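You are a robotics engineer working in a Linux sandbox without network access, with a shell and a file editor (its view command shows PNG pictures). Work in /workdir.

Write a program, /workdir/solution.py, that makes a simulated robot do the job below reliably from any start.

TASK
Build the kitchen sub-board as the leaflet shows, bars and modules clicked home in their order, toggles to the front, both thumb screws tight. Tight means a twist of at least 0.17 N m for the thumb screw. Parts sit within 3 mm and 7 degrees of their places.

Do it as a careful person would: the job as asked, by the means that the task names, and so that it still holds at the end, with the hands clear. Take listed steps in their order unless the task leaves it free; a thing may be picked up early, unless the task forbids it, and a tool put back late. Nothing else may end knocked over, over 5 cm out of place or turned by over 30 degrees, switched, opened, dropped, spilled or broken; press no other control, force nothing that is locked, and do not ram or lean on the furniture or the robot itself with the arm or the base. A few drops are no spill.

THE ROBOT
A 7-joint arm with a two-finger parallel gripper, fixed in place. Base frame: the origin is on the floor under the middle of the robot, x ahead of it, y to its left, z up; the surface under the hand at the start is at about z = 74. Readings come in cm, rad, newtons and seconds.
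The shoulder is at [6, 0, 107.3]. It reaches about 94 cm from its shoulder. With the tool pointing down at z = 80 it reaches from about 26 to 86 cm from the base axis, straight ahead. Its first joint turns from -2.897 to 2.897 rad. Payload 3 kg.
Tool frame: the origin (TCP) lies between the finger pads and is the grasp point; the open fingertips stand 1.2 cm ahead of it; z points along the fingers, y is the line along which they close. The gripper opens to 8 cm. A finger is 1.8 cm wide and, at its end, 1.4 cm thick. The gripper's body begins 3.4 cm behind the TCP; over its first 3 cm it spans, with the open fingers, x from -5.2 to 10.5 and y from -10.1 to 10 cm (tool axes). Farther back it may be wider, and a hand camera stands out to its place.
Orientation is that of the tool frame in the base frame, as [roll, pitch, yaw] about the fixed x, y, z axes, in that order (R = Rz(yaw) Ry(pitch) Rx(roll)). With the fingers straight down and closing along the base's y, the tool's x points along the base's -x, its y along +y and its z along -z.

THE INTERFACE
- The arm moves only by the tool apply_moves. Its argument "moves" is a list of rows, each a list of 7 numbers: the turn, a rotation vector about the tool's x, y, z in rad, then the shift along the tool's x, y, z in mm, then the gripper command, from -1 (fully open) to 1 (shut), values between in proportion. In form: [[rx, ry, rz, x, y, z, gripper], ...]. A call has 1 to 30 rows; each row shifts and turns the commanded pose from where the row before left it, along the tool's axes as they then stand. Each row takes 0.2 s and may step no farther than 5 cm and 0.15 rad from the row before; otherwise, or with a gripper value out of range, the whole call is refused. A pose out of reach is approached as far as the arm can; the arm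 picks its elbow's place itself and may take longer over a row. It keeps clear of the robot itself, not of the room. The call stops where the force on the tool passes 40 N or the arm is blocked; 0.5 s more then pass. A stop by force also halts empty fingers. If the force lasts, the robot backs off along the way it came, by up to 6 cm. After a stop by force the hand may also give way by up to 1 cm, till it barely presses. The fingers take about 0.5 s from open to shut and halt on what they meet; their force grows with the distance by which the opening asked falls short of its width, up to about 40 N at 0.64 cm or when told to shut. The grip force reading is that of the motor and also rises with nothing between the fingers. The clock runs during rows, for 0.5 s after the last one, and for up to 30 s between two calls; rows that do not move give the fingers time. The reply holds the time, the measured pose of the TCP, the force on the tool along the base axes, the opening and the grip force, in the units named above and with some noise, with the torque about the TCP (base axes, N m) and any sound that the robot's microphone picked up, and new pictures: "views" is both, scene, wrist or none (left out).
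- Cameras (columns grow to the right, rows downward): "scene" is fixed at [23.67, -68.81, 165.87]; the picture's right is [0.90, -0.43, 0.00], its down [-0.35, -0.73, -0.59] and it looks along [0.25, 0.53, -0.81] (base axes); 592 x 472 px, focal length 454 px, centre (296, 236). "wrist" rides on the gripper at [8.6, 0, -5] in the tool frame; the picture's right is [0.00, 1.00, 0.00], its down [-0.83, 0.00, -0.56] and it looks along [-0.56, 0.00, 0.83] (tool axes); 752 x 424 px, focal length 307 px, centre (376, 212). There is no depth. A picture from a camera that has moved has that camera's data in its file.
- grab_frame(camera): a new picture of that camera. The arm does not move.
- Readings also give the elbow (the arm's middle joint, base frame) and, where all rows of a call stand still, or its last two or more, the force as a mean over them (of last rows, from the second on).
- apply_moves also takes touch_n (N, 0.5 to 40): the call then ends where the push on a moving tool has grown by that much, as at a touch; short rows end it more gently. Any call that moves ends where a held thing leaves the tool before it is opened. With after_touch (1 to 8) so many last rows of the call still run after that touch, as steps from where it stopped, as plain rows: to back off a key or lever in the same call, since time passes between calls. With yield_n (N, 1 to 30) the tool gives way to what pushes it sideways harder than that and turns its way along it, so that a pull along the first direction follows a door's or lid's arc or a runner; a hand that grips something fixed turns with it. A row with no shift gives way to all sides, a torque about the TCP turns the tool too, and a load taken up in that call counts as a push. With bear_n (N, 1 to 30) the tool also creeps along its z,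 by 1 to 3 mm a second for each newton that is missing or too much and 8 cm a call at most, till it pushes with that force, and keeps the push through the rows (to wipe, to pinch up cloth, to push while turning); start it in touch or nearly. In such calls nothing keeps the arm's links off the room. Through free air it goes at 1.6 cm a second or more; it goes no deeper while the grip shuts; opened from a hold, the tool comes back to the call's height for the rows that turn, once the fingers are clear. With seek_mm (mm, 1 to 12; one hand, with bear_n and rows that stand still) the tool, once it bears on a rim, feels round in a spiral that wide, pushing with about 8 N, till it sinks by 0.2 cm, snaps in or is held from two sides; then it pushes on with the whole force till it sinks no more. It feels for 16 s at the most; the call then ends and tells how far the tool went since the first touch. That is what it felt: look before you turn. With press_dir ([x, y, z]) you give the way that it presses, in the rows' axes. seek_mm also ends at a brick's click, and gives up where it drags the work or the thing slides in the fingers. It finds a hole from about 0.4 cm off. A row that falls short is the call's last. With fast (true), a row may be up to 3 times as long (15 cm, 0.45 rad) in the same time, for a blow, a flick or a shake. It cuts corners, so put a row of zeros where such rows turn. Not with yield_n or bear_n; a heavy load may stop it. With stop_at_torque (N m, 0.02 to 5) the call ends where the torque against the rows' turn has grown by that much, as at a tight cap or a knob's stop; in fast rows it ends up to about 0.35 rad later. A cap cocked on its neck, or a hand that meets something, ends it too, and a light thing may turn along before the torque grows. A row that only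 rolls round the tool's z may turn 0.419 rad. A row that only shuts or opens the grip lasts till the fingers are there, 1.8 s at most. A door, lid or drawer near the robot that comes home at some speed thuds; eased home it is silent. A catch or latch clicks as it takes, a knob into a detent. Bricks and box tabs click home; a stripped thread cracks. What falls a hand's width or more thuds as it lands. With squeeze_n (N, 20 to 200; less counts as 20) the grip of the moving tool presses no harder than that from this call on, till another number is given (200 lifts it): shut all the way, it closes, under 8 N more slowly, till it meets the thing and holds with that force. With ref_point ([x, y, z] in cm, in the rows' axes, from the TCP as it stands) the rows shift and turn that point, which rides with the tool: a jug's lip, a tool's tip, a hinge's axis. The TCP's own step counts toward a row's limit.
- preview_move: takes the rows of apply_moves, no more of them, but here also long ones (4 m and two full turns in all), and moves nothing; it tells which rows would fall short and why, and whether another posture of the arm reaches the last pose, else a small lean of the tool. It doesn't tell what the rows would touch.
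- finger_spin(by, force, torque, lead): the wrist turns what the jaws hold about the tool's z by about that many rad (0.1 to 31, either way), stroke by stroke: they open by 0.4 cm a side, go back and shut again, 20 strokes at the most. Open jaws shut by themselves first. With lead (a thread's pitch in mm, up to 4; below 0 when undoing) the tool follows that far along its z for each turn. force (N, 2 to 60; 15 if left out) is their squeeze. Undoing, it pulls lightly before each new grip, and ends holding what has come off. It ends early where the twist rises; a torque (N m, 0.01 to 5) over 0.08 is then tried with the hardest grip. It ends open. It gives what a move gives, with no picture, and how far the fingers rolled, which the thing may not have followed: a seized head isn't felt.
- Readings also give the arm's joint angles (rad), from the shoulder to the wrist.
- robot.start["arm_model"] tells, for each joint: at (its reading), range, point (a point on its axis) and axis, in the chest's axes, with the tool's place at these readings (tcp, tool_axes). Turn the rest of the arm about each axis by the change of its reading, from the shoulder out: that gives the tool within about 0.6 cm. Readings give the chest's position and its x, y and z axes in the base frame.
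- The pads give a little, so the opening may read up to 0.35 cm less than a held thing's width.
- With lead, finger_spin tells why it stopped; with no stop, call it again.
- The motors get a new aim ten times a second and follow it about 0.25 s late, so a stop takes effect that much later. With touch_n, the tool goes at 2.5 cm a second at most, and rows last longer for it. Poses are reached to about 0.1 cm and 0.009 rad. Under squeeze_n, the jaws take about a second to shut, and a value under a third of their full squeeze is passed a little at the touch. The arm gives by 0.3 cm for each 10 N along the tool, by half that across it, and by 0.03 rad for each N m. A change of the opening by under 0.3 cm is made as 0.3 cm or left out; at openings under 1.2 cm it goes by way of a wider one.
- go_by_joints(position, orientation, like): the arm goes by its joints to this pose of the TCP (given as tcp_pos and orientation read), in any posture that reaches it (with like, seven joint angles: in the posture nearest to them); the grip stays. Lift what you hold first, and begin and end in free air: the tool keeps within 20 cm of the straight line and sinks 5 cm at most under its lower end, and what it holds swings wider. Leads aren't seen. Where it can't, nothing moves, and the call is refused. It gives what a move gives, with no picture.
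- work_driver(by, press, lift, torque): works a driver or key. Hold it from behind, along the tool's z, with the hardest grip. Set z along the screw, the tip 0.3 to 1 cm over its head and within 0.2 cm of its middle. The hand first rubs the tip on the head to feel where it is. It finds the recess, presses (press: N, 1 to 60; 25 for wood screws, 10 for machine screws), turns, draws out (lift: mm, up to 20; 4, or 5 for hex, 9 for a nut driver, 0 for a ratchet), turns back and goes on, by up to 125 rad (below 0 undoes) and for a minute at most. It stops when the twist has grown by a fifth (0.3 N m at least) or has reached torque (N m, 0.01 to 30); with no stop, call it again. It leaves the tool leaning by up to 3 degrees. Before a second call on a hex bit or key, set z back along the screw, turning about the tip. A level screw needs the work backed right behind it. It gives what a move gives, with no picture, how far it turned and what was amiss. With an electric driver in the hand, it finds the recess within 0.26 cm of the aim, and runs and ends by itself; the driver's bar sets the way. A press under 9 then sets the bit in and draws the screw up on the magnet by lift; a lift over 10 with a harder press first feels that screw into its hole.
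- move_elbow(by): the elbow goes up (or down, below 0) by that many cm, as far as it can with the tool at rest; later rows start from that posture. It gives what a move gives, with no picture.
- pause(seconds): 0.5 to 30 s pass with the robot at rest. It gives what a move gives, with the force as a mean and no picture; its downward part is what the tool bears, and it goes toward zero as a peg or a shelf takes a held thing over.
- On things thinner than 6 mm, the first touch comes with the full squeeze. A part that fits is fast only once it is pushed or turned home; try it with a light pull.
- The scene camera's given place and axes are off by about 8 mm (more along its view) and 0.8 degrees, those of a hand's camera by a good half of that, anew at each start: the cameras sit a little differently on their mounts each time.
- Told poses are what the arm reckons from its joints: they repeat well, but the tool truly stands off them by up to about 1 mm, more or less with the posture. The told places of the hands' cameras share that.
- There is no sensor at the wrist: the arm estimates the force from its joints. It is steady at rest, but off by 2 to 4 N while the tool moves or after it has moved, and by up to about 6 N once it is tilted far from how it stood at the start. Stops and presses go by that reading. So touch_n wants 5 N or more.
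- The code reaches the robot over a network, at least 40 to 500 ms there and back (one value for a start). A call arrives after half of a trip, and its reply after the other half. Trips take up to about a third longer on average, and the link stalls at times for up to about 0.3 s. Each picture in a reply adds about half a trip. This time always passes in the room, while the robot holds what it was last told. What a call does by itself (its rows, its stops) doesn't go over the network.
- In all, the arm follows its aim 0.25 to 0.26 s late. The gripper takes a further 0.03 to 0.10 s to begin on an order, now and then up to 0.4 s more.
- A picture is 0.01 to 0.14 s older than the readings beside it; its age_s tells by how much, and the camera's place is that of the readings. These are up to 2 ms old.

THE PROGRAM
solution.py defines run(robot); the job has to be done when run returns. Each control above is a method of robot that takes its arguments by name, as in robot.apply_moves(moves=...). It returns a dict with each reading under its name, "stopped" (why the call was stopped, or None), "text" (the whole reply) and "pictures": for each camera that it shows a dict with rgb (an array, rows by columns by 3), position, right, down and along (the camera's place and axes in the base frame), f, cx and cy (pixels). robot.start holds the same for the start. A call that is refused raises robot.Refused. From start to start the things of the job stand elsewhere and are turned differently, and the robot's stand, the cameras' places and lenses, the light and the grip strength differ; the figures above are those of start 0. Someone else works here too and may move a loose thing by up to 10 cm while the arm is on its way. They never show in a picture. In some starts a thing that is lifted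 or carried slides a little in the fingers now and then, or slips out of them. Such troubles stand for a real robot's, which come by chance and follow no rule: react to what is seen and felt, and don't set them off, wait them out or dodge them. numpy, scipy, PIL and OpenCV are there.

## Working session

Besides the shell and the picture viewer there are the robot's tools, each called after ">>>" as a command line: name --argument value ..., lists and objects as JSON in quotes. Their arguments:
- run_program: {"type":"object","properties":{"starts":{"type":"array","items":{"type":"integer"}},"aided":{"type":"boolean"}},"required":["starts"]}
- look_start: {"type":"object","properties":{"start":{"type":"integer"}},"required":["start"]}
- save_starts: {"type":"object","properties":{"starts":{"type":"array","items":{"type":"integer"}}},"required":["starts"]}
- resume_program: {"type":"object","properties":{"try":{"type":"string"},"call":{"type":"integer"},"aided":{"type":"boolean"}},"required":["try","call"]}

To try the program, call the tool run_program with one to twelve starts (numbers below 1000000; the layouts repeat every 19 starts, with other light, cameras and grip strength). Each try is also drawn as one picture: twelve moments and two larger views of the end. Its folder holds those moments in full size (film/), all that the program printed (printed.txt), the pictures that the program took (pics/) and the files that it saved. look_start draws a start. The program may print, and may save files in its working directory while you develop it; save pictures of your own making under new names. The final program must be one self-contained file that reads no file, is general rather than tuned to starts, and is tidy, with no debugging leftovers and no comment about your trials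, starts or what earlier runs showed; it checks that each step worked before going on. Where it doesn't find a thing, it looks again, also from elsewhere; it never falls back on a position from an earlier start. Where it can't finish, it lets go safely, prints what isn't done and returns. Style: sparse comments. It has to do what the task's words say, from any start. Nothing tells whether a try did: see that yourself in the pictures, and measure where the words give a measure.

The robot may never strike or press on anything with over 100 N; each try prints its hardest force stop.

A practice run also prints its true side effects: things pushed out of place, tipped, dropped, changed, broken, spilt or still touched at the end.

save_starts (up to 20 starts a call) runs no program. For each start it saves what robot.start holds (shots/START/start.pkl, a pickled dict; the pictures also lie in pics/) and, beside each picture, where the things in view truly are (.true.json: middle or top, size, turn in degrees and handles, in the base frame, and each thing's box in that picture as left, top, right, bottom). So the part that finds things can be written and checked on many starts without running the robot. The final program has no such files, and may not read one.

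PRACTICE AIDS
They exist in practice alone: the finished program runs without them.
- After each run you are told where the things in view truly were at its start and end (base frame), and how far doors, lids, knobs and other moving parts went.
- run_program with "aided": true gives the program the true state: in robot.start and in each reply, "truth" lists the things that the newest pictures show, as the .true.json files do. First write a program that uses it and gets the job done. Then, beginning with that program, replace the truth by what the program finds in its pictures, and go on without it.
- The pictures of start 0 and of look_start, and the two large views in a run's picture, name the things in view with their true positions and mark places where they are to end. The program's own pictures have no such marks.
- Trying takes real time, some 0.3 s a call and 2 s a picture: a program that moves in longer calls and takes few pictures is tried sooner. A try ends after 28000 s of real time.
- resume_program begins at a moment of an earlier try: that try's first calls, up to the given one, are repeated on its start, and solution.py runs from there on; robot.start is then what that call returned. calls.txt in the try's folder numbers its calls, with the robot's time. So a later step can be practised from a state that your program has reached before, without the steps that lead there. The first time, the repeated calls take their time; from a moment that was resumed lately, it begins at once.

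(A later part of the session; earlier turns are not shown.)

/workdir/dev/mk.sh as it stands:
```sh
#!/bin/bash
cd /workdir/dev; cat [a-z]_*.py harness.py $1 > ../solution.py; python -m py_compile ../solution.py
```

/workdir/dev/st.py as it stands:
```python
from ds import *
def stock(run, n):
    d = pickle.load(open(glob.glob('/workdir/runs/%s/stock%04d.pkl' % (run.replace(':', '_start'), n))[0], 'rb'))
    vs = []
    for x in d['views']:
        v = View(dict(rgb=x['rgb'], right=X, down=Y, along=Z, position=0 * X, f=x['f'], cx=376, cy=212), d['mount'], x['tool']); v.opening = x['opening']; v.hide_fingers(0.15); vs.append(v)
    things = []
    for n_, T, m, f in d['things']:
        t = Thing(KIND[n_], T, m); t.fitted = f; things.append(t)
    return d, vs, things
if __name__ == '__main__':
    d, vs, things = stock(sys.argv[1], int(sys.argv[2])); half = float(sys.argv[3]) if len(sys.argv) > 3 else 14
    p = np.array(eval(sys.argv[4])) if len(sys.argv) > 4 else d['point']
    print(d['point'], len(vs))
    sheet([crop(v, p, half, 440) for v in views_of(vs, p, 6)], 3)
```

```bash
cd /workdir/dev; cat h_work.py i_main.py harness.py x4.py x5.py lg.sh
```

```text
# ---------------------------------------------------------------- the work

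TWIST = 0.28
PATIENCE = 30


class Job(Bench):
    def __init__(self, robot):
        super().__init__(robot)
        self.steps = leaflet_steps()
        self.move = self.spot = None
        self.fresh = self.inspected = False
        self.mishaps = Trouble, robot.Refused, ValueError

    # ------------------------------------------------------------ taking and setting down

    def refit(self, thing, T, views, rise=1e-5):
        others = self.scene(thing)
        T, support = refine(thing.shape, T, views, others, (6, 3, 2, 1.5), (1, 1, rise, 1e-6, 1e-6, 0.3))
        return support * agreement(thing.shape, T, views, others), T

    def relook(self, thing, views):
        """Fits a thing anew where it is thought to be; gives the merit."""
        merit, T = self.refit(thing, thing.T, views)
        if merit < 0.75 * thing.merit:
            starts = [shifted(thing.T, rot(Z * turn) @ X * 0.7) for turn in np.arange(6) * np.pi / 3]
            merit, T = max([(merit, T)] + [self.refit(thing, start, views) for start in starts],
                           key=lambda fit: fit[0] + 0.05 * (fit[1] is T))
        note('  relook %.2f/%.2f' % (merit, thing.merit), 10 * (T - thing.T)[:3, 3], np.degrees(angle_between(T, thing.T)))  # dev
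        if merit > max(0.2, 0.55 * thing.merit):
            thing.T = T
        elif not self.fresh or (merit < 0.12 and agreement(*thing.body, views, self.scene(thing), unseen=2) < 2):
            keep('lost', views[-1], [thing.body])  # dev
            self.forget(thing)
            raise Trouble('the %s is not where it was' % thing.kind.name)
        return merit

    def check_neighbours(self, thing, view):
        for other in self.loose():
            seen = sample(view.clear, view.project(carry(other.T, other.shape.corners))).mean() > 0.6
            if other is not thing and seen and np.linalg.norm(other.middle - thing.middle) < 16 + other.shape.radius:
                if agreement(other.shape, other.T, [view], self.scene(other), unseen=1.0) < 0.3:
                    keep('neighbour', view, [other.body])  # dev
                    self.spot = other.middle
                    raise Trouble('the %s has been moved' % other.kind.name)

    def learn_facing(self, thing):
        """Looks at the two sides of a thing of which only one bears a mark."""
        mark = thing.T[:3, 2 if thing.kind is CARTRIDGE else 1] * (1 if thing.kind is CARTRIDGE else -1)
        outward = heading(thing.middle - self.arm.model.shoulder)
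        sides = [heading(-mark), heading(mark)] if abs(mark[2]) < 0.8 else [outward, outward + 1]
        views = []
        for side in sides:
            views += self.glance(thing.middle, side, 0.85 if abs(mark[2]) < 0.8 else 1.2, 21)
            if views:
                self.relook(thing, views)
                thing.T, vote = facing(thing.kind, thing.T, views, self.scene(thing))
                note('  facing', vote, thing.T[:3, 1:3].T.ravel())  # dev
                keep('facing', views[-1], [thing.body])  # dev
                thing.facing_known = vote > 0.2
                if thing.facing_known:
                    break

    def lower(self, goal, slack=0.3):
        """Goes straight down to a pose, feeling for anything in the way."""
        arm = self.arm
        above = shifted(goal, Z * (arm.T - goal)[2, 3])
        arm.settle(above, 0.1)
        arm.nudge((goal - above)[:3, 3], step=0.5, touch_n=8)
        if (arm.T - goal)[2, 3] > slack:
            note('  blocked', arm.T[:3, 3] - goal[:3, 3], arm.force, arm.stopped[:60])  # dev
            raise Trouble('something is in the way')

    def rise(self):
        self.arm.follow([self.raised(self.arm.aim)], step=1.5, touch_n=15)

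    def take(self, move):
        arm, thing = self.arm, move.thing
        thing.T, self.spot, self.move = move.source, thing.middle, move
        self.planner.failed.append(thing.T @ move.grip)
        arm.asked = 8
        self.travel(self.raised(shifted(thing.T @ move.grip, 3 * Z)))
        views = [arm.look()]
        first = self.relook(thing, views)
        if not self.fresh:
            self.check_neighbours(thing, views[0])
        arm.asked = move.opening
        arm.follow([self.raised(shifted(thing.T @ move.grip, 3 * Z))])
        self.lower(thing.T @ move.grip)
        views.append(arm.look())
        merit, T = self.refit(thing, thing.T, views, 0.1)
        note('  second %.2f' % merit, 10 * (T - thing.T)[:3, 3], np.degrees(angle_between(T, thing.T)))  # dev
        if merit > 0.45 * first and near(thing.kind, T, thing.T, 0.4, 0.15):
            thing.T = T
        elif first > 0.35 and merit < 0.3 * first:
            self.forget(thing)
            raise Trouble('the %s is not between the fingers' % thing.kind.name)
        keep('grasp', views[-1], [thing.body])  # dev
        grasp = thing.T @ move.grip
        arm.settle(shifted(grasp, Z * max(0, SKIM - table_room(grasp, move.width)[0])), 0.08)
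        if move.rough:
            arm.jaws(0, squeeze_n=20)
            move.width = arm.width
        arm.jaws(move.width - 0.5, squeeze_n=200)
        off = inv(arm.T) @ thing.T @ move.grip
        note('  width', arm.width, arm.reply['finger_force'], 'off', 10 * off[:3, 3], np.degrees(rotvec(off[:3, :3])))  # dev
        if abs(arm.width - move.width) < 0.3 and arm.width > 0.25:
            self.held, self.hold = thing, pose(off[:3, 3] * (1, 0, 1), rot(rotvec(off[:3, :3]) * Y)) @ inv(move.grip)
            arm.least = max(arm.width - 0.38, 0.12)
            if arm.nudge(Z * 2, step=1, touch_n=20):
                self.planner.failed.pop()
                return
            note('  caught', arm.force, arm.T[:3, 3] - grasp[:3, 3], arm.stopped)  # dev
        self.held, arm.least = None, 0.0
        arm.jaws(move.opening)
        self.forget(thing)
        raise Trouble('the %s does not come with the fingers' % thing.kind.name)

    def in_hand(self):
        """Measures how the thing sits between the fingers, where it may have slid; gives the picture."""
        arm, thing = self.arm, self.held
        view, others = arm.look(), self.scene(thing)
        spread = (0.15, 0.04, 0.1, 0.02 if thing.kind is COVER else 0.004, 0.08, 0.004)

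        def fit(slide=0 * Z, turn=0.0):
            start = arm.T @ pose(slide, rot(Y * turn)) @ self.hold
            T, support = refine(thing.shape, start, [view], others, (8, 4, 2, 1.5), spread, arm.T)
            return support * agreement(thing.shape, T, [view], others), T

        merit, T = fit()
        first = merit  # dev
        if merit < 0.5:
            down = unit(Z - 3 * arm.T[2, :3] * (1, 0, 1))
            slid = max((fit(down * by, turn) for by in (0, 0.35, 0.7, 1.05) for turn in (-0.15, 0, 0.15)), key=lambda f: f[0])
            merit, T = slid if slid[0] > merit + 0.1 else (merit, T)
        change = inv(arm.T) @ T @ inv(self.hold)
        note('  in hand', first, merit, 10 * change[:3, 3], np.degrees(rotvec(change[:3, :3])))  # dev
        keep('hand', view, [(thing.shape, T), self.case.body, (thing.shape, arm.T @ self.hold)])  # dev
        # A grommet shows too little to better the first measure, unless it has slid.
        if merit > 0.22 and (thing.kind is not GROMMET or np.linalg.norm(change[:3, 3]) > 0.2):
            self.hold = squared(inv(arm.T) @ T)
        return view

    def release(self, opening):
        arm, thing = self.arm, self.held
        thing.T, self.held, arm.least = arm.T @ self.hold, None, 0.0
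        arm.jaws(opening)

    def put_down(self):
        """Sets the held thing on a free spot; False if it has to be looked for there."""
        arm, thing, move, planner = self.arm, self.held, self.move, self.planner
        goal = planner.resting_place(move, self.hold)
        if goal is None:
            raise Trouble('there is no room to set the %s down' % thing.kind.name)
        spots, middle = planner.spots, carry(goal, thing.shape.middle)
        planner.spots = spots[np.linalg.norm(spots[:, :2] - middle[:2], axis=1) > 5]
        self.travel(self.raised(goal @ inv(self.hold)))
        if not move.rough:
            self.in_hand()
        tool = goal @ inv(self.hold)
        floor = shifted(tool, Z * max(-0.3, SKIM - table_room(tool, move.width)[0] - 0.1))
        arm.follow([self.raised(tool)])
        self.lower(shifted(tool, Z * (1.5 if move.rough else 0.8)), 1.0)
        if not arm.stopped:
            arm.settle(shifted(tool, Z * (arm.T - tool)[2, 3]), 0.06)
            arm.nudge(Z * (floor - arm.T)[2, 3], step=0.12, touch_n=6)
        note('  down', 10 * (arm.T - tool)[:3, 3], arm.force, bool(arm.stopped), goal[:3, 3], goal[2, :3])  # dev
        sure = (arm.T - tool)[2, 3] < 0.6 and not move.rough and thing.kind is not SCREW
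        self.release(move.width + 1.2)
        planner.spots, thing.T = spots, shifted(goal, Z * (TABLE - thing.shape.lowest(goal)))
        arm.nudge(Z * 3, step=1)
        if not sure:
            self.forget(thing)
            arm.asked = 8
            self.take_stock(middle)

    def drag(self, thing, tool, by):
        """Slides a thing along under the shut fingertips."""
        arm, grip = self.arm, inv(thing.T) @ tool
        note('== drag', thing.kind.name, thing.middle, tool[:3, 3], by)  # dev
        self.planner.failed.append(tool)
        arm.asked = 8
        self.travel(self.raised(tool))
        self.relook(thing, [arm.look()])
        arm.jaws(0)
        self.lower(shifted(thing.T @ grip, Z * 0.8), 0.6)
        if not arm.nudge(-Z * 1.6, step=0.15, touch_n=5):
            arm.bear(7, 20, by)
        note('  dragged', arm.T[:3, 3] - tool[:3, 3], arm.force, arm.stopped)  # dev
        self.rise()
        thing.T, arm.asked = shifted(thing.T, by), 8
        self.forget(thing)
        self.take_stock(thing.middle)

    # ------------------------------------------------------------ fitting

    def check_case(self, view):
        """Corrects the case's pose by a picture taken right over the place of work."""
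        case = next((thing for thing in self.things if thing.fitted and thing.kind is COVER), self.case)
        others = self.scene(case, self.held) + [(self.held.shape, self.arm.T @ self.hold)]
        T, support = refine(case.shape, case.T, [view], others, (3, 2, 1.5), (0.1, 0.1, 0.05, 1e-4, 1e-4, 0.002))
        note('  case', support, 10 * (T - case.T)[:3, 3] @ T[:3, :3])  # dev
        if support > 0.25 and self.held.kind is not COVER:
            self.move_case(T @ inv(case.T))

    def insert(self, step):
        arm, thing, move, fit = self.arm, self.held, self.move, FITS[step.kind]

        def tool(height=0.0, aside=0.0):
            return self.case.T @ shifted(step.place, (aside, 0, height)) @ inv(self.hold)

        def height():
            return (arm.T - tool())[2, 3]

        def where(what):  # dev
            note('  ' + what, 10 * (inv(self.case.T @ step.place) @ arm.T @ self.hold)[:3, 3], 'F', arm.force @ self.case.T[:3, :3], arm.stopped[15:60])  # dev

        self.spot = tool()[:3, 3]
        self.travel(self.raised(tool(0, fit.aside)))
        self.in_hand()
        arm.follow([self.raised(tool(0, fit.aside))])
        self.lower(tool(fit.entry + 0.45, fit.aside), 0.8)
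        for _ in range(3):
            if arm.stopped:
                arm.nudge(Z * max(0.3, fit.entry + 0.45 - height()), step=0.4)
            self.check_case(self.in_hand())
            if self.planner.gaps(tool()[None], move.width, move.width, self.planner.obstacles(thing)).min() < -0.15:
                raise Trouble('the %s has slid in the fingers' % thing.kind.name)
            arm.settle(tool(fit.entry + 0.35))
            where('over')  # dev
            clicks, arm.asked = arm.clicks, 0 if fit.force > 10 else arm.asked
            arm.nudge(-Z * (fit.entry + 0.6), step=0.15, touch_n=min(10, fit.force))
            where('touch')  # dev
            if height() > fit.inside:
                arm.bear(min(fit.force, 15), 2, seek_mm=3)
                where('seek')  # dev
            if height() < fit.inside:
                break
            arm.nudge(Z * (fit.entry + 0.6 - height()), step=0.4)
        else:
            raise Trouble('the %s does not go in' % thing.kind.name)
        if fit.force > 10:
            arm.bear(fit.force)
            where('press')  # dev
            arm.nudge(Z * GIVE * fit.force)
        step.felt_home = arm.clicks > clicks if fit.clicks else abs(height()) < 0.2
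        self.release(move.width + (1.2 if thing.kind is SCREW else RELEASE))
        self.finish(step, thing)

    def finish(self, step, thing):
        """Presses or screws home a thing that sits in its place, and checks it."""
        thing.T = self.case.T @ step.place
        self.spot, step.presses = thing.middle, step.presses + 1
        self.forget(thing)
        if thing.kind is SCREW:
            step.felt_home = self.tighten(thing)
        self.rise()
        if FITS[thing.kind].spot and not step.felt_home:
            step.felt_home = self.press(thing)
        view, others = self.arm.look(), self.scene()
        T, support = refine(thing.shape, thing.T, [view], others, (6, 3, 2, 1.5), SNUG)
        merit = support * agreement(thing.shape, T, [view], others)
        note('  after', merit, 10 * (inv(thing.T) @ T)[:3, 3], 'home', step.felt_home)  # dev
        keep('after', view, [thing.body, self.case.body])  # dev
        if not step.felt_home or merit < 0.22 or not near(thing.kind, T, thing.T, 0.28, 0.1):
            raise Trouble('the %s is not home' % thing.kind.name)
        self.things.append(thing)
        step.thing, thing.fitted = thing, True

    def upright_pose(self, point, opening, turns):
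        """The handiest pose with the fingers down at a point."""
        poses = np.array([pose(point, rot(Z * turn) @ DOWN) for turn in heading(self.case.T[:, 0]) + turns])
        room = self.planner.gaps(poses, opening, opening, self.planner.obstacles()).min(1)
        cost = self.planner.reach_cost(poses) - 5 * np.minimum(room, 0.4)
        return poses[np.argmin(cost + [0.2 * angle_between(T, self.arm.T) for T in poses])]

    def press(self, thing):
        """Pushes a part with the shut fingertips; tells whether it clicked or stands as low as it should."""
        arm, clicks, fit = self.arm, self.arm.clicks, FITS[thing.kind]
        T = self.upright_pose(carry(thing.T, fit.spot) + 1.2 * Z, 0, np.arange(4) * np.pi / 2)
        arm.asked = 0
        self.travel(self.raised(T))
        self.lower(shifted(T, Z * 0.8), 0.6)
        arm.settle(shifted(T, Z * (arm.T - T)[2, 3]), 0.06)
        arm.nudge(-Z * 1.1, step=0.15, touch_n=8)
        for force in (27, 30) if fit.clicks else (15,):
            if arm.clicks == clicks and (arm.T - T)[2, 3] > -0.25:
                arm.bear(force)
                note('  tip', force, 10 * (inv(T) @ arm.T)[:3, 3] * (1, 1, -1), arm.force)  # dev
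        high = (arm.T - T)[2, 3]
        arm.nudge(Z * 1.5, step=0.5)
        self.rise()
        if thing.kind is GROMMET and 0.25 < high < 0.6:
            # Its groove is open on three sides only, so upside down it stands proud.
            self.things.append(Thing(GROMMET, shifted(turned(thing.T, np.pi * thing.T[:3, 1], thing.middle), Z * high), 0.3))
            raise Trouble('the grommet is upside down')
        return arm.clicks > clicks or -0.18 < high < (0.08 if fit.clicks else 0.18)

    def tighten(self, screw):
        arm = self.arm
        point = carry(screw.T, (0, 0, 3.25))
        if tilts(arm.T[None])[0] > 0.04 or np.linalg.norm(arm.T[:3, 3] - point) > 0.35 or arm.width < 3:
            T = self.upright_pose(point, 3.7, np.arange(8) * np.pi / 4)
            if np.linalg.norm(arm.T[:3, 3] - point) < 3:
                self.rise()
            arm.asked = 3.7
            self.travel(self.raised(T))
            self.lower(T)
            arm.settle(T, 0.05)
        for _ in range(8):
            rolled = arm.spin(by=31, force=15, torque=TWIST, lead=0.7)
            note('  spin', rolled, 10 * (arm.T[:3, 3] - point), arm.stopped)  # dev
            if 'nothing' in arm.stopped or arm.T[2, 3] < point[2] - 1.2:
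                break
            if arm.stopped:
                rolled = arm.spin(by=2, force=40, torque=TWIST)
                note('  check', rolled, arm.stopped)  # dev
                if 'twist' in arm.stopped and rolled < 0.3:
                    return True
        return False

    # ------------------------------------------------------------ the whole job

    def in_case(self, thing):
        return (np.abs(carry(inv(self.case.T), thing.middle)[:2]) < (14.5, 9.3)).all()

    def sits(self, thing, goal, height):
        off = carry(thing.T - goal, thing.shape.middle)
        return np.linalg.norm(off[:2]) < 0.3 and off[2] < height and near(thing.kind, thing.T, goal, 9, 0.3)

    def advance(self, step):
        """Makes one move towards filling a place."""
        kind, goal = step.kind, self.case.T @ step.place
        things = sorted(self.loose(kind), key=lambda thing: (
            not self.in_case(thing), thing.T[2, 2] < 0.9, np.linalg.norm(thing.middle - goal[:3, 3])))
        for thing in things:
            if step.presses and kind.alike is not None and not thing.facing_known:
                thing.T = min(thing.T, thing.T @ kind.alike, key=lambda T: angle_between(T, goal))
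            if step.felt_home and self.sits(thing, goal, 0.22):
                step.thing, thing.T, thing.fitted = thing, goal, True
                return
            if step.presses < 2 and self.sits(thing, goal, FITS[kind].inside + 0.1):
                step.felt_home, self.arm.asked = False, 8
                return self.finish(step, thing)
        step.felt_home, step.presses = False, 0
        strays = [thing for thing in self.loose() if self.in_case(thing) and thing.kind is not kind]
        things = strays or [thing for thing in things if self.in_case(thing)] or things
        if not things:
            raise Trouble('the %s is not in sight' % kind.name)
        self.spot = things[0].middle
        if not things[0].facing_known:
            self.learn_facing(things[0])
        direct = (self.planner.direct(thing, goal) for thing in things if thing.facing_known and not strays)
        move = next(filter(None, itertools.chain(direct, map(self.planner.aside, things))), None)
        if move:
            note('==', move.thing.kind.name, 'final' if move.final else 'rough' if move.rough else 'aside', move.grip[:3, 3], move.width, np.degrees(tilts(np.array([move.source @ move.grip]))), move.thing.middle, 't=%.0f' % self.arm.reply['time_s'])  # dev
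            self.take(move)
            return self.insert(step) if move.final else self.put_down()
        slide = self.planner.drag(things[0])
        if not slide:
            self.forget(things[0])
            raise Trouble('the %s cannot be taken' % things[0].kind.name)
        return self.drag(things[0], *slide)

    def free_hand(self):
        arm = self.arm
        if self.held and not arm.least:
            self.held.T = arm.T @ self.hold
            self.spot = self.held.middle
            self.forget(self.held)
            self.held = None
        self.rise()
        if self.held:
            self.put_down()

    def prepare(self):
        """Surveys the bench, from other places if the first go fails."""
        for skew in (0, 1, -1):
            try:
                return self.survey(skew)
            except self.mishaps as trouble:
                note('TROUBLE', traceback.format_exc())  # dev
                self.things.clear()
                self.arm.mount[:] = np.eye(4)
                if skew < 0:
                    raise trouble

    def build(self):
        """Works through the steps. After any trouble it frees the hand and looks how things lie."""
        troubled, self.spot = any(map(self.missing, LOOSE)), self.case.middle
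        while not all(step.done for step in self.steps):
            step = next(step for step in self.steps if not step.done)
            step.moves += 1
            try:
                self.fresh = troubled
                if troubled:
                    self.free_hand()
                    self.arm.asked, troubled = 8, False
                    self.take_stock(self.spot)
                if step.kind is COVER and not self.inspected:
                    self.inspected = self.inspect()
                else:
                    self.advance(step)
            except self.mishaps as trouble:
                note('TROUBLE', trouble if isinstance(trouble, Trouble) else traceback.format_exc(), self.arm.T[:3, 3], 't=%.0f' % self.arm.reply['time_s'])  # dev
                troubled = True
                step.moves += 1
                if step.moves > PATIENCE:
                    raise trouble
            if step.moves > PATIENCE and not step.done:
                raise Trouble('the %s could not be brought to its place' % step.kind.name)

    def retire(self):
        """Sets down what it may hold and lifts the hand clear."""
        arm = self.arm
        with contextlib.suppress(*self.mishaps):
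            if self.held:
                self.free_hand()
        with contextlib.suppress(*self.mishaps):
            if self.held:
                arm.nudge(Z * (TABLE + 1.5 - arm.T[2, 3]), step=0.4, touch_n=6)
                self.release(arm.width + 1.2)
        arm.follow([self.raised(arm.aim, 20)], touch_n=15)


def run(robot):
    job = Job(robot)
    try:
        job.prepare()
        job.build()
    except job.mishaps as trouble:
        print('Stopped: %s.' % trouble)
    job.retire()
    left = [step.kind.name for step in job.steps if not step.done]
    print('Not done: %s.' % ', '.join(left) if left else 'The sub-board is built.')


import pickle, time, glob, os, sys, traceback
np.set_printoptions(precision=2, suppress=True, linewidth=200)
KINDS = {k.name: k for k in LOOSE + [BLOCK, CASE, LEAFLET]}
class Counter:
    def __init__(self, robot): self._r, self.n, self.start, self.Refused, self.truth = robot, 0, robot.start, robot.Refused, []
    def __getattr__(self, name):
        f = getattr(self._r, name)
        def call(**k):
            r = f(**k); self.n += 1
            if r.get('truth'): self.truth = r['truth']
            return r
        return call
ROBOT = None
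def note(*a):
    s = ' '.join(['%d' % ROBOT.n] + [str('%.2f' % x if isinstance(x, (float, np.floating)) else x) for x in a])
    open('log.txt', 'a').write(s + '\n')
    if str(a[0]).startswith(('DONE', 'real')): print(s[:150], flush=True)
class Pk(pickle.Pickler):
    def persistent_id(self, o):
        if isinstance(o, Kind): return ('k', o.name)
        if isinstance(o, Shape):
            for k in KINDS.values():
                if k.shape is o: return ('s', k.name)
        if isinstance(o, Counter): return ('r', 0)
        if isinstance(o, type) and o.__name__ in ('Job', 'Arm', 'Thing', 'Planner', 'Kinematics', 'Move', 'View'): return ('c', o.__name__)
class Un(pickle.Unpickler):
    def persistent_load(self, p):
        return KINDS[p[1]] if p[0] == 'k' else KINDS[p[1]].shape if p[0] == 's' else ROBOT if p[0] == 'r' else globals()[p[1]]
def checkpoint(job, name=''):
    reply, job.arm.reply = job.arm.reply, None
    Pk(open('ck%d.pkl' % ROBOT.n, 'wb')).dump((ROBOT.n, job)); job.arm.reply = reply
    open('checkpoints.txt', 'a').write('%d %s\n' % (ROBOT.n, name))
def restore(run, n):
    n, job = Un(open(glob.glob('/workdir/runs/%s*/ck%d.pkl' % (run, n))[0], 'rb')).load()
    ROBOT.n = n; job.arm.reply = ROBOT.start
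    return job
def keep(name, view, items):
    pickle.dump(dict(rgb=view.rgb, tool=view.tool, mount=view.mount, opening=view.opening, f=view.f,
                     items=[([k.name for k in KINDS.values() if k.shape is s][0], T) for s, T in items]), open('v%04d_%s.pkl' % (ROBOT.n, name), 'wb'))
def stock_dump(job, views, point):
    pickle.dump(dict(point=point, truth=ROBOT.truth, things=[(t.kind.name, t.T, t.merit, t.fitted) for t in job.things], mount=job.arm.mount,
                     views=[dict(rgb=v.rgb, tool=v.tool, opening=v.opening, f=v.f) for v in views]), open('stock%04d.pkl' % ROBOT.n, 'wb'))
main = run
def run(robot):
    global ROBOT
    ROBOT = Counter(robot); t = time.time()
    try: main(ROBOT)
    except Exception: note(traceback.format_exc()); print(traceback.format_exc()[-200:])
    import resource
    note('real %.0fs cpu %.0fs %d MB' % (time.time() - t, time.process_time(), resource.getrusage(0).ru_maxrss // 1024))
class Job(Job):
    """Opens the jaws now and then on the way, to practise the recovery."""
    def __init__(self, robot):
        super().__init__(robot)
        self.rng = np.random.default_rng(int(robot.start['pictures']['wrist']['rgb'].sum()))
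        self.doomed = set(self.rng.choice(20, 6, replace=False))
        note('doomed', sorted(self.doomed))
    def travel(self, goal):
        n = sum(s.done for s in self.steps)
        path = self.way(goal) if self.held and self.move.final and n in self.doomed else None
        if path:
            self.doomed.discard(n)
            rows = [T for a, b in zip(path, path[1:] + [goal]) for T in line(a, b, 1.5)]
            over = [k for k, T in enumerate(rows) if (np.abs(carry(inv(self.case.T) @ T @ self.hold, self.held.shape.middle)[:2]) < (14, 9)).all()]
            k = self.rng.choice(over if over and self.rng.random() < 0.6 else len(rows)); arm = self.arm
            arm.follow([path[0]] + rows[:k + 1][::-3][::-1]); arm.least = 0.0; arm.asked = min(8, arm.width + 1.5)
            arm.follow([arm.aim] + rows[k + 1:k + 3] + [rows[min(k + 2, len(rows) - 1)]] * 2)
            raise Trouble('DROPPED %s' % self.held.kind.name)
        super().travel(goal)
#!/bin/bash
# usage: lg.sh run start  -> compact log
grep -E 'TROUBLE|==|short|doubt|add |blocked|caught|doomed|Error|heard (thud|cr)|found' /workdir/runs/$1_start$2/log.txt | sed -E 's/ +/ /g; s/\[ /[/g; s/ \]/]/g; s/ breaker//; s/ module//' | cut -c1-${3:-120}
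```

```bash
cd /workdir/dev; export OMP_NUM_THREADS=1 OPENBLAS_NUM_THREADS=1; cat t12.py; ls ../runs/025_start30/stock*; time python t12.py 025:30/606/20 2>&1 | tail
```

```text
from st import *
import time
ims = []
for a in sys.argv[1:]:
    run, n, name = a.split('/')[:3]; d, vs, things = stock(run, int(n)); kind = next(k for k in LOOSE if k.name.startswith(name)); p = d['point']
    mine = sorted((t for t in things if t.kind is kind), key=lambda t: np.linalg.norm(t.middle - p))
    if a.count('/') > 2: mine = [mine[int(a.split('/')[3])]]
    gone = mine[0] if len(mine) == kind.count or a.count('/') > 2 else None
    if gone: things.remove(gone)
    t = time.time(); m, T = search_anyhow(kind, vs, [t.body for t in things], p)
    print(a, '%.2f' % m, carry(T, kind.shape.middle), T[2, :3], gone and (gone.middle, gone.T[2, :3]), '%.0fs' % (time.time() - t), flush=True)
    ims += [crop(v, carry(T, kind.shape.middle), kind.shape.radius + 1.5, 230, [(kind.shape, T)]) for v in views_of(vs, carry(T, kind.shape.middle), 3)]
sheet(ims, 6)
../runs/025_start30/stock0090.pkl
../runs/025_start30/stock0137.pkl
../runs/025_start30/stock0156.pkl
../runs/025_start30/stock0205.pkl
../runs/025_start30/stock0225.pkl
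../runs/025_start30/stock0254.pkl
../runs/025_start30/stock0265.pkl
../runs/025_start30/stock0325.pkl
../runs/025_start30/stock0347.pkl
../runs/025_start30/stock0367.pkl
../runs/025_start30/stock0386.pkl
../runs/025_start30/stock0606.pkl
../runs/025_start30/stock0635.pkl
../runs/025_start30/stock0646.pkl
../runs/025_start30/stock0657.pkl
../runs/025_start30/stock0668.pkl
../runs/025_start30/stock0688.pkl
../runs/025_start30/stock0718.pkl
../runs/025_start30/stock0729.pkl
../runs/025_start30/stock0740.pkl
../runs/025_start30/stock0751.pkl
../runs/025_start30/stock0769.pkl
../runs/025_start30/stock0798.pkl
../runs/025_start30/stock0809.pkl
../runs/025_start30/stock0820.pkl
../runs/025_start30/stock0831.pkl
../runs/025_start30/stock0851.pkl
../runs/025_start30/stock0880.pkl
../runs/025_start30/stock0891.pkl
../runs/025_start30/stock0902.pkl
../runs/025_start30/stock0913.pkl
../runs/025_start30/stock0935.pkl
../runs/025_start30/stock0964.pkl
../runs/025_start30/stock0975.pkl
../runs/025_start30/stock0986.pkl
../runs/025_start30/stock0997.pkl
../runs/025_start30/stock1021.pkl
../runs/025_start30/stock1050.pkl
../runs/025_start30/stock1061.pkl
../runs/025_start30/stock1072.pkl
../runs/025_start30/stock1083.pkl
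../runs/025_start30/stock1107.pkl
../runs/025_start30/stock1136.pkl
../runs/025_start30/stock1147.pkl
../runs/025_start30/stock1158.pkl
../runs/025_start30/stock1169.pkl
../runs/025_start30/stock1180.pkl
../runs/025_start30/stock1191.pkl
../runs/025_start30/stock1202.pkl
../runs/025_start30/stock1270.pkl
../runs/025_start30/stock1444.pkl
../runs/025_start30/stock1482.pkl
anyhow 20 A breaker [0.71 0.45 0.45 0.45] [1, 11, 18]
025:30/606/20 0.71 [43.23 45.01 86.45] [ 0.   -0.01  1.  ] None 23s
real	0m25.149s
user	0m23.758s
sys	0m0.384s
```

```bash
cd /workdir/dev; ./mk.sh x4.py
```

```text
(no output)
```

>>> run_program --starts '[37,46,33,35,36]'

```text
start 37: the program ran to its end; ended at 1875 s after 713 calls; force stops 1, the hardest at 40 N; side effects: none; picture: runs/026_start37/film.png
truly, at the start (base frame, cm): cable grommet middle [37.6, 19.1, 75.2], turned -122.0 degrees; cable grommet middle [60.6, -1.1, 75.2], turned 40.0 degrees; cable grommet middle [36.5, 12.3, 75.2], turned 147.0 degrees; cable grommet middle [39.8, 6.9, 75.2], turned -77.0 degrees; board cover middle [72.9, 7.5, 75.9], turned 130.0 degrees; ten amp breaker middle [39.7, 50.3, 77.7], turned -60.0 degrees; twenty amp breaker middle [35.4, 53.6, 77.7], turned -39.0 degrees; sixteen amp breaker middle [31.2, 55.6, 77.7], turned -51.0 degrees; thirty-two amp breaker middle [22.5, 57.6, 77.7], turned -48.0 degrees; blank module middle [36.6, 71.0, 74.9], turned 89.0 degrees; sixteen amp breaker middle [21.1, 73.9, 77.7], turned -63.0 degrees; twenty amp breaker middle [22.7, 37.6, 77.7], turned -85.0 degrees; main switch module middle [21.0, 48.0, 77.7], turned -62.0 degrees; safety switch module middle [12.4, 52.2, 77.7], turned -17.0 degrees; surge arrester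 carrier middle [19.5, 27.5, 74.9], turned -126.0 degrees; surge cartridge middle [9.6, 71.9, 74.9], turned 7.0 degrees
truly, at the end (base frame, cm): cable grommet middle [35.3, 28.9, 76.9], turned -45.0 degrees; cable grommet middle [54.6, 32.7, 76.9], turned 135.0 degrees; cable grommet middle [43.0, 21.1, 76.9], turned -45.0 degrees; board cover middle [44.8, 30.8, 80.1], turned -45.0 degrees; ten amp breaker middle [50.6, 25.0, 79.6], turned -45.0 degrees; twenty amp breaker middle [48.1, 27.6, 79.6], turned -45.0 degrees; sixteen amp breaker middle [46.8, 28.8, 79.6], turned -45.0 degrees; thirty-two amp breaker middle [44.3, 31.4, 79.6], turned -45.0 degrees; blank module middle [51.9, 23.8, 79.2], turned -45.0 degrees; sixteen amp breaker middle [49.4, 26.3, 79.6], turned -45.0 degrees; twenty amp breaker middle [45.5, 30.1, 79.6], turned -45.0 degrees; main switch module middle [38.5, 37.1, 79.6], turned -45.0 degrees; safety switch module middle [41.1, 34.6, 79.6], turned -45.0 degrees; surge cartridge middle [43.0, 32.6, 80.7], turned -45.0 degrees; thumb screw middle [32.0, 34.9, 80.8], turned -42.0 degrees; thumb screw middle [57.8, 26.7, 80.8], turned -142.0 degrees
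The sub-board is built.
713 real 1172s cpu 114s 579 MB

start 46: the program ran to its end; ended at 1931 s after 758 calls; force stops 0; side effects: none; picture: runs/026_start46/film.png
truly, at the start (base frame, cm): cable grommet middle [61.8, 3.3, 75.2], turned -38.0 degrees; cable grommet middle [40.1, 8.5, 75.2], turned -132.0 degrees; cable grommet middle [34.1, 19.7, 75.2], turned -12.0 degrees; cable grommet middle [57.0, 2.4, 75.2], turned 59.0 degrees; board cover middle [76.3, 14.6, 75.9], turned 85.0 degrees; ten amp breaker middle [42.3, 55.8, 77.7], turned -17.0 degrees; twenty amp breaker middle [30.2, 58.9, 77.7], turned -46.0 degrees; sixteen amp breaker middle [31.4, 66.2, 77.7], turned -40.0 degrees; thirty-two amp breaker middle [22.1, 63.4, 77.7], turned -45.0 degrees; blank module middle [21.8, 71.9, 77.3], turned -74.0 degrees; sixteen amp breaker middle [15.7, 76.0, 77.7], turned -15.0 degrees; twenty amp breaker middle [20.8, 40.1, 77.7], turned -38.0 degrees; main switch module middle [21.3, 49.1, 75.8], turned -23.0 degrees; safety switch module middle [13.5, 56.2, 77.7], turned -29.0 degrees; surge arrester carrier middle [-2.3, 69.8, 74.9], turned -130.0 degrees; surge cartridge middle [23.6, 27.2, 74.9], turned 62.0 degrees
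truly, at the end (base frame, cm): cable grommet middle [51.0, 36.2, 76.9], turned -45.0 degrees; cable grommet middle [39.5, 24.7, 76.9], turned -45.0 degrees; cable grommet middle [31.7, 32.4, 76.9], turned 135.0 degrees; board cover middle [41.4, 34.3, 80.1], turned 135.0 degrees; ten amp breaker middle [47.1, 28.6, 79.6], turned -45.0 degrees; twenty amp breaker middle [44.5, 31.1, 79.6], turned -45.0 degrees; sixteen amp breaker middle [43.3, 32.4, 79.6], turned -45.0 degrees; thirty-two amp breaker middle [40.7, 34.9, 79.6], turned -45.0 degrees; blank module middle [48.4, 27.3, 79.2], turned -45.0 degrees; sixteen amp breaker middle [45.8, 29.8, 79.6], turned -45.0 degrees; twenty amp breaker middle [42.0, 33.7, 79.6], turned -45.0 degrees; main switch module middle [35.0, 40.7, 79.6], turned -45.0 degrees; safety switch module middle [37.5, 38.1, 79.6], turned -45.0 degrees; surge cartridge middle [39.5, 36.2, 80.7], turned -46.0 degrees; thumb screw middle [54.2, 30.2, 80.8], turned -38.0 degrees; thumb screw middle [28.5, 38.4, 80.8], turned 179.0 degrees
The sub-board is built.
758 real 1193s cpu 103s 435 MB

start 33: the program ran to its end; ended at 1878 s after 717 calls; force stops 3, the hardest at 40 N; side effects: none; picture: runs/026_start33/film.png
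truly, at the start (base frame, cm): cable grommet middle [43.1, -6.3, 75.2], turned 27.0 degrees; cable grommet middle [45.3, -37.9, 75.2], turned -93.0 degrees; cable grommet middle [39.0, -18.6, 75.2], turned -18.0 degrees; cable grommet middle [39.4, -11.4, 75.2], turned 96.0 degrees; board cover middle [65.1, -35.6, 75.9], turned -96.0 degrees; ten amp breaker middle [74.9, 21.1, 77.7], turned -57.0 degrees; twenty amp breaker middle [65.1, 25.3, 77.7], turned -73.0 degrees; sixteen amp breaker middle [75.9, 28.4, 77.7], turned -120.0 degrees; thirty-two amp breaker middle [77.2, 37.5, 77.7], turned -123.0 degrees; blank module middle [65.0, 37.7, 74.9], turned -107.0 degrees; sixteen amp breaker middle [78.7, 47.8, 77.7], turned -62.0 degrees; twenty amp breaker middle [50.4, 24.8, 77.7], turned -81.0 degrees; main switch module middle [51.4, 32.1, 75.8], turned -95.0 degrees; safety switch module middle [54.1, 40.6, 77.7], turned -92.0 degrees; surge arrester carrier middle [63.9, 56.9, 74.9], turned -104.0 degrees; surge cartridge middle [52.1, 48.3, 74.9], turned 0.0 degrees
truly, at the end (base frame, cm): cable grommet middle [50.4, 10.5, 76.9], turned 90.0 degrees; cable grommet middle [50.4, -0.5, 76.9], turned 90.0 degrees; board cover middle [58.5, 5.0, 80.1], turned 90.0 degrees; ten amp breaker middle [58.5, -3.1, 79.6], turned -90.0 degrees; twenty amp breaker middle [58.5, 0.5, 79.6], turned -90.0 degrees; sixteen amp breaker middle [58.5, 2.3, 79.6], turned -90.0 degrees; thirty-two amp breaker middle [58.5, 5.9, 79.6], turned -90.0 degrees; blank module middle [58.5, -4.9, 79.2], turned -90.0 degrees; sixteen amp breaker middle [58.5, -1.3, 79.6], turned -90.0 degrees; twenty amp breaker middle [58.5, 4.1, 79.6], turned -90.0 degrees; main switch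 module middle [58.5, 14.0, 79.6], turned -90.0 degrees; safety switch module middle [58.5, 10.4, 79.6], turned -90.0 degrees; surge cartridge middle [58.5, 7.7, 80.7], turned -90.0 degrees; thumb screw middle [64.7, -7.0, 80.8], turned -5.0 degrees; thumb screw middle [52.3, 17.0, 80.8], turned -177.0 degrees; leaflet middle [93.0, 7.0, 87.3], turned -90.0 degrees
The sub-board is built.
717 real 1154s cpu 106s 432 MB

start 35: the program ran to its end; ended at 2402 s after 947 calls; force stops 0; side effects: none; picture: runs/026_start35/film.png
truly, at the start (base frame, cm): cable grommet middle [39.5, 23.3, 75.2], turned -107.0 degrees; cable grommet middle [64.6, 43.2, 75.2], turned -2.0 degrees; cable grommet middle [58.0, 21.0, 75.2], turned 42.0 degrees; cable grommet middle [62.6, 4.2, 75.2], turned 41.0 degrees; board cover middle [83.8, 24.7, 75.9], turned 42.0 degrees; ten amp breaker middle [34.8, 54.6, 77.7], turned -33.0 degrees; twenty amp breaker middle [36.4, 64.5, 77.7], turned -39.0 degrees; sixteen amp breaker middle [28.0, 62.0, 77.7], turned -42.0 degrees; thirty-two amp breaker middle [33.7, 75.8, 77.7], turned -28.0 degrees; blank module middle [25.9, 77.1, 77.3], turned -14.0 degrees; sixteen amp breaker middle [18.2, 78.2, 77.7], turned -43.0 degrees; twenty amp breaker middle [24.8, 42.0, 77.7], turned -35.0 degrees; main switch module middle [24.1, 51.9, 77.7], turned -41.0 degrees; safety switch module middle [14.1, 62.8, 75.8], turned -110.0 degrees; surge arrester carrier middle [43.7, 61.6, 74.9], turned -59.0 degrees; surge cartridge middle [31.4, 31.5, 74.9], turned 21.0 degrees
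truly, at the end (base frame, cm): cable grommet middle [35.3, 36.0, 76.9], turned 135.0 degrees; cable grommet middle [43.1, 28.2, 76.9], turned -45.0 degrees; board cover middle [44.9, 37.9, 80.1], turned 135.0 degrees; ten amp breaker middle [50.6, 32.1, 79.6], turned -45.0 degrees; twenty amp breaker middle [45.5, 37.2, 79.6], turned -45.0 degrees; sixteen amp breaker middle [49.4, 33.4, 79.6], turned -45.0 degrees; thirty-two amp breaker middle [44.3, 38.5, 79.6], turned -45.0 degrees; blank module middle [51.9, 30.8, 79.2], turned -45.0 degrees; sixteen amp breaker middle [46.8, 35.9, 79.6], turned -45.0 degrees; twenty amp breaker middle [48.1, 34.6, 79.6], turned -45.0 degrees; main switch module middle [38.5, 44.2, 79.6], turned -45.0 degrees; safety switch module middle [41.1, 41.6, 79.6], turned -45.0 degrees; surge cartridge middle [43.0, 39.7, 80.7], turned 135.0 degrees; thumb screw middle [57.8, 33.7, 80.8], turned -100.0 degrees; thumb screw middle [32.0, 41.9, 80.8], turned -97.0 degrees; leaflet middle [65.7, 64.9, 87.3], turned -39.0 degrees
The sub-board is built.
947 real 1466s cpu 138s 434 MB

start 36: the program ran to its end; ended at 2065 s after 848 calls; force stops 0; side effects: none; picture: runs/026_start36/film.png
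truly, at the start (base frame, cm): cable grommet middle [70.2, -2.9, 75.2], turned -135.0 degrees; cable grommet middle [48.7, 8.2, 75.2], turned 56.0 degrees; cable grommet middle [61.1, 35.9, 75.2], turned 120.0 degrees; cable grommet middle [64.9, 2.8, 75.2], turned -91.0 degrees; board cover middle [76.2, 16.3, 75.9], turned 132.0 degrees; ten amp breaker middle [31.3, 52.0, 77.7], turned -51.0 degrees; twenty amp breaker middle [37.7, 59.8, 77.7], turned -26.0 degrees; sixteen amp breaker middle [24.9, 53.4, 77.7], turned -30.0 degrees; thirty-two amp breaker middle [32.1, 65.0, 77.7], turned -72.0 degrees; blank module middle [21.6, 69.4, 77.3], turned -73.0 degrees; sixteen amp breaker middle [11.3, 72.4, 77.7], turned -72.0 degrees; twenty amp breaker middle [22.9, 30.1, 77.7], turned -32.0 degrees; main switch module middle [13.4, 42.4, 77.7], turned -52.0 degrees; safety switch module middle [9.7, 54.3, 77.7], turned -72.0 degrees; surge arrester carrier middle [1.9, 66.6, 74.9], turned 116.0 degrees; surge cartridge middle [52.3, 49.7, 74.9], turned -147.0 degrees
truly, at the end (base frame, cm): cable grommet middle [39.5, 24.7, 76.9], turned 135.0 degrees; cable grommet middle [31.7, 32.4, 76.9], turned -45.0 degrees; board cover middle [41.3, 34.2, 80.1], turned 135.0 degrees; ten amp breaker middle [47.1, 28.6, 79.6], turned -45.0 degrees; twenty amp breaker middle [44.5, 31.1, 79.6], turned -45.0 degrees; sixteen amp breaker middle [43.3, 32.4, 79.6], turned -45.0 degrees; thirty-two amp breaker middle [40.7, 34.9, 79.6], turned -45.0 degrees; blank module middle [48.4, 27.3, 79.2], turned -45.0 degrees; sixteen amp breaker middle [45.8, 29.8, 79.6], turned -45.0 degrees; twenty amp breaker middle [42.0, 33.7, 79.6], turned -45.0 degrees; main switch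 module middle [35.0, 40.7, 79.6], turned -45.0 degrees; safety switch module middle [37.5, 38.1, 79.6], turned -45.0 degrees; surge cartridge middle [39.5, 36.2, 80.7], turned -45.0 degrees; thumb screw middle [54.2, 30.2, 80.8], turned 46.0 degrees; thumb screw middle [28.5, 38.4, 80.8], turned 152.0 degrees; leaflet middle [72.6, 52.8, 87.3], turned -45.0 degrees
The sub-board is built.
848 real 1329s cpu 163s 658 MB
```

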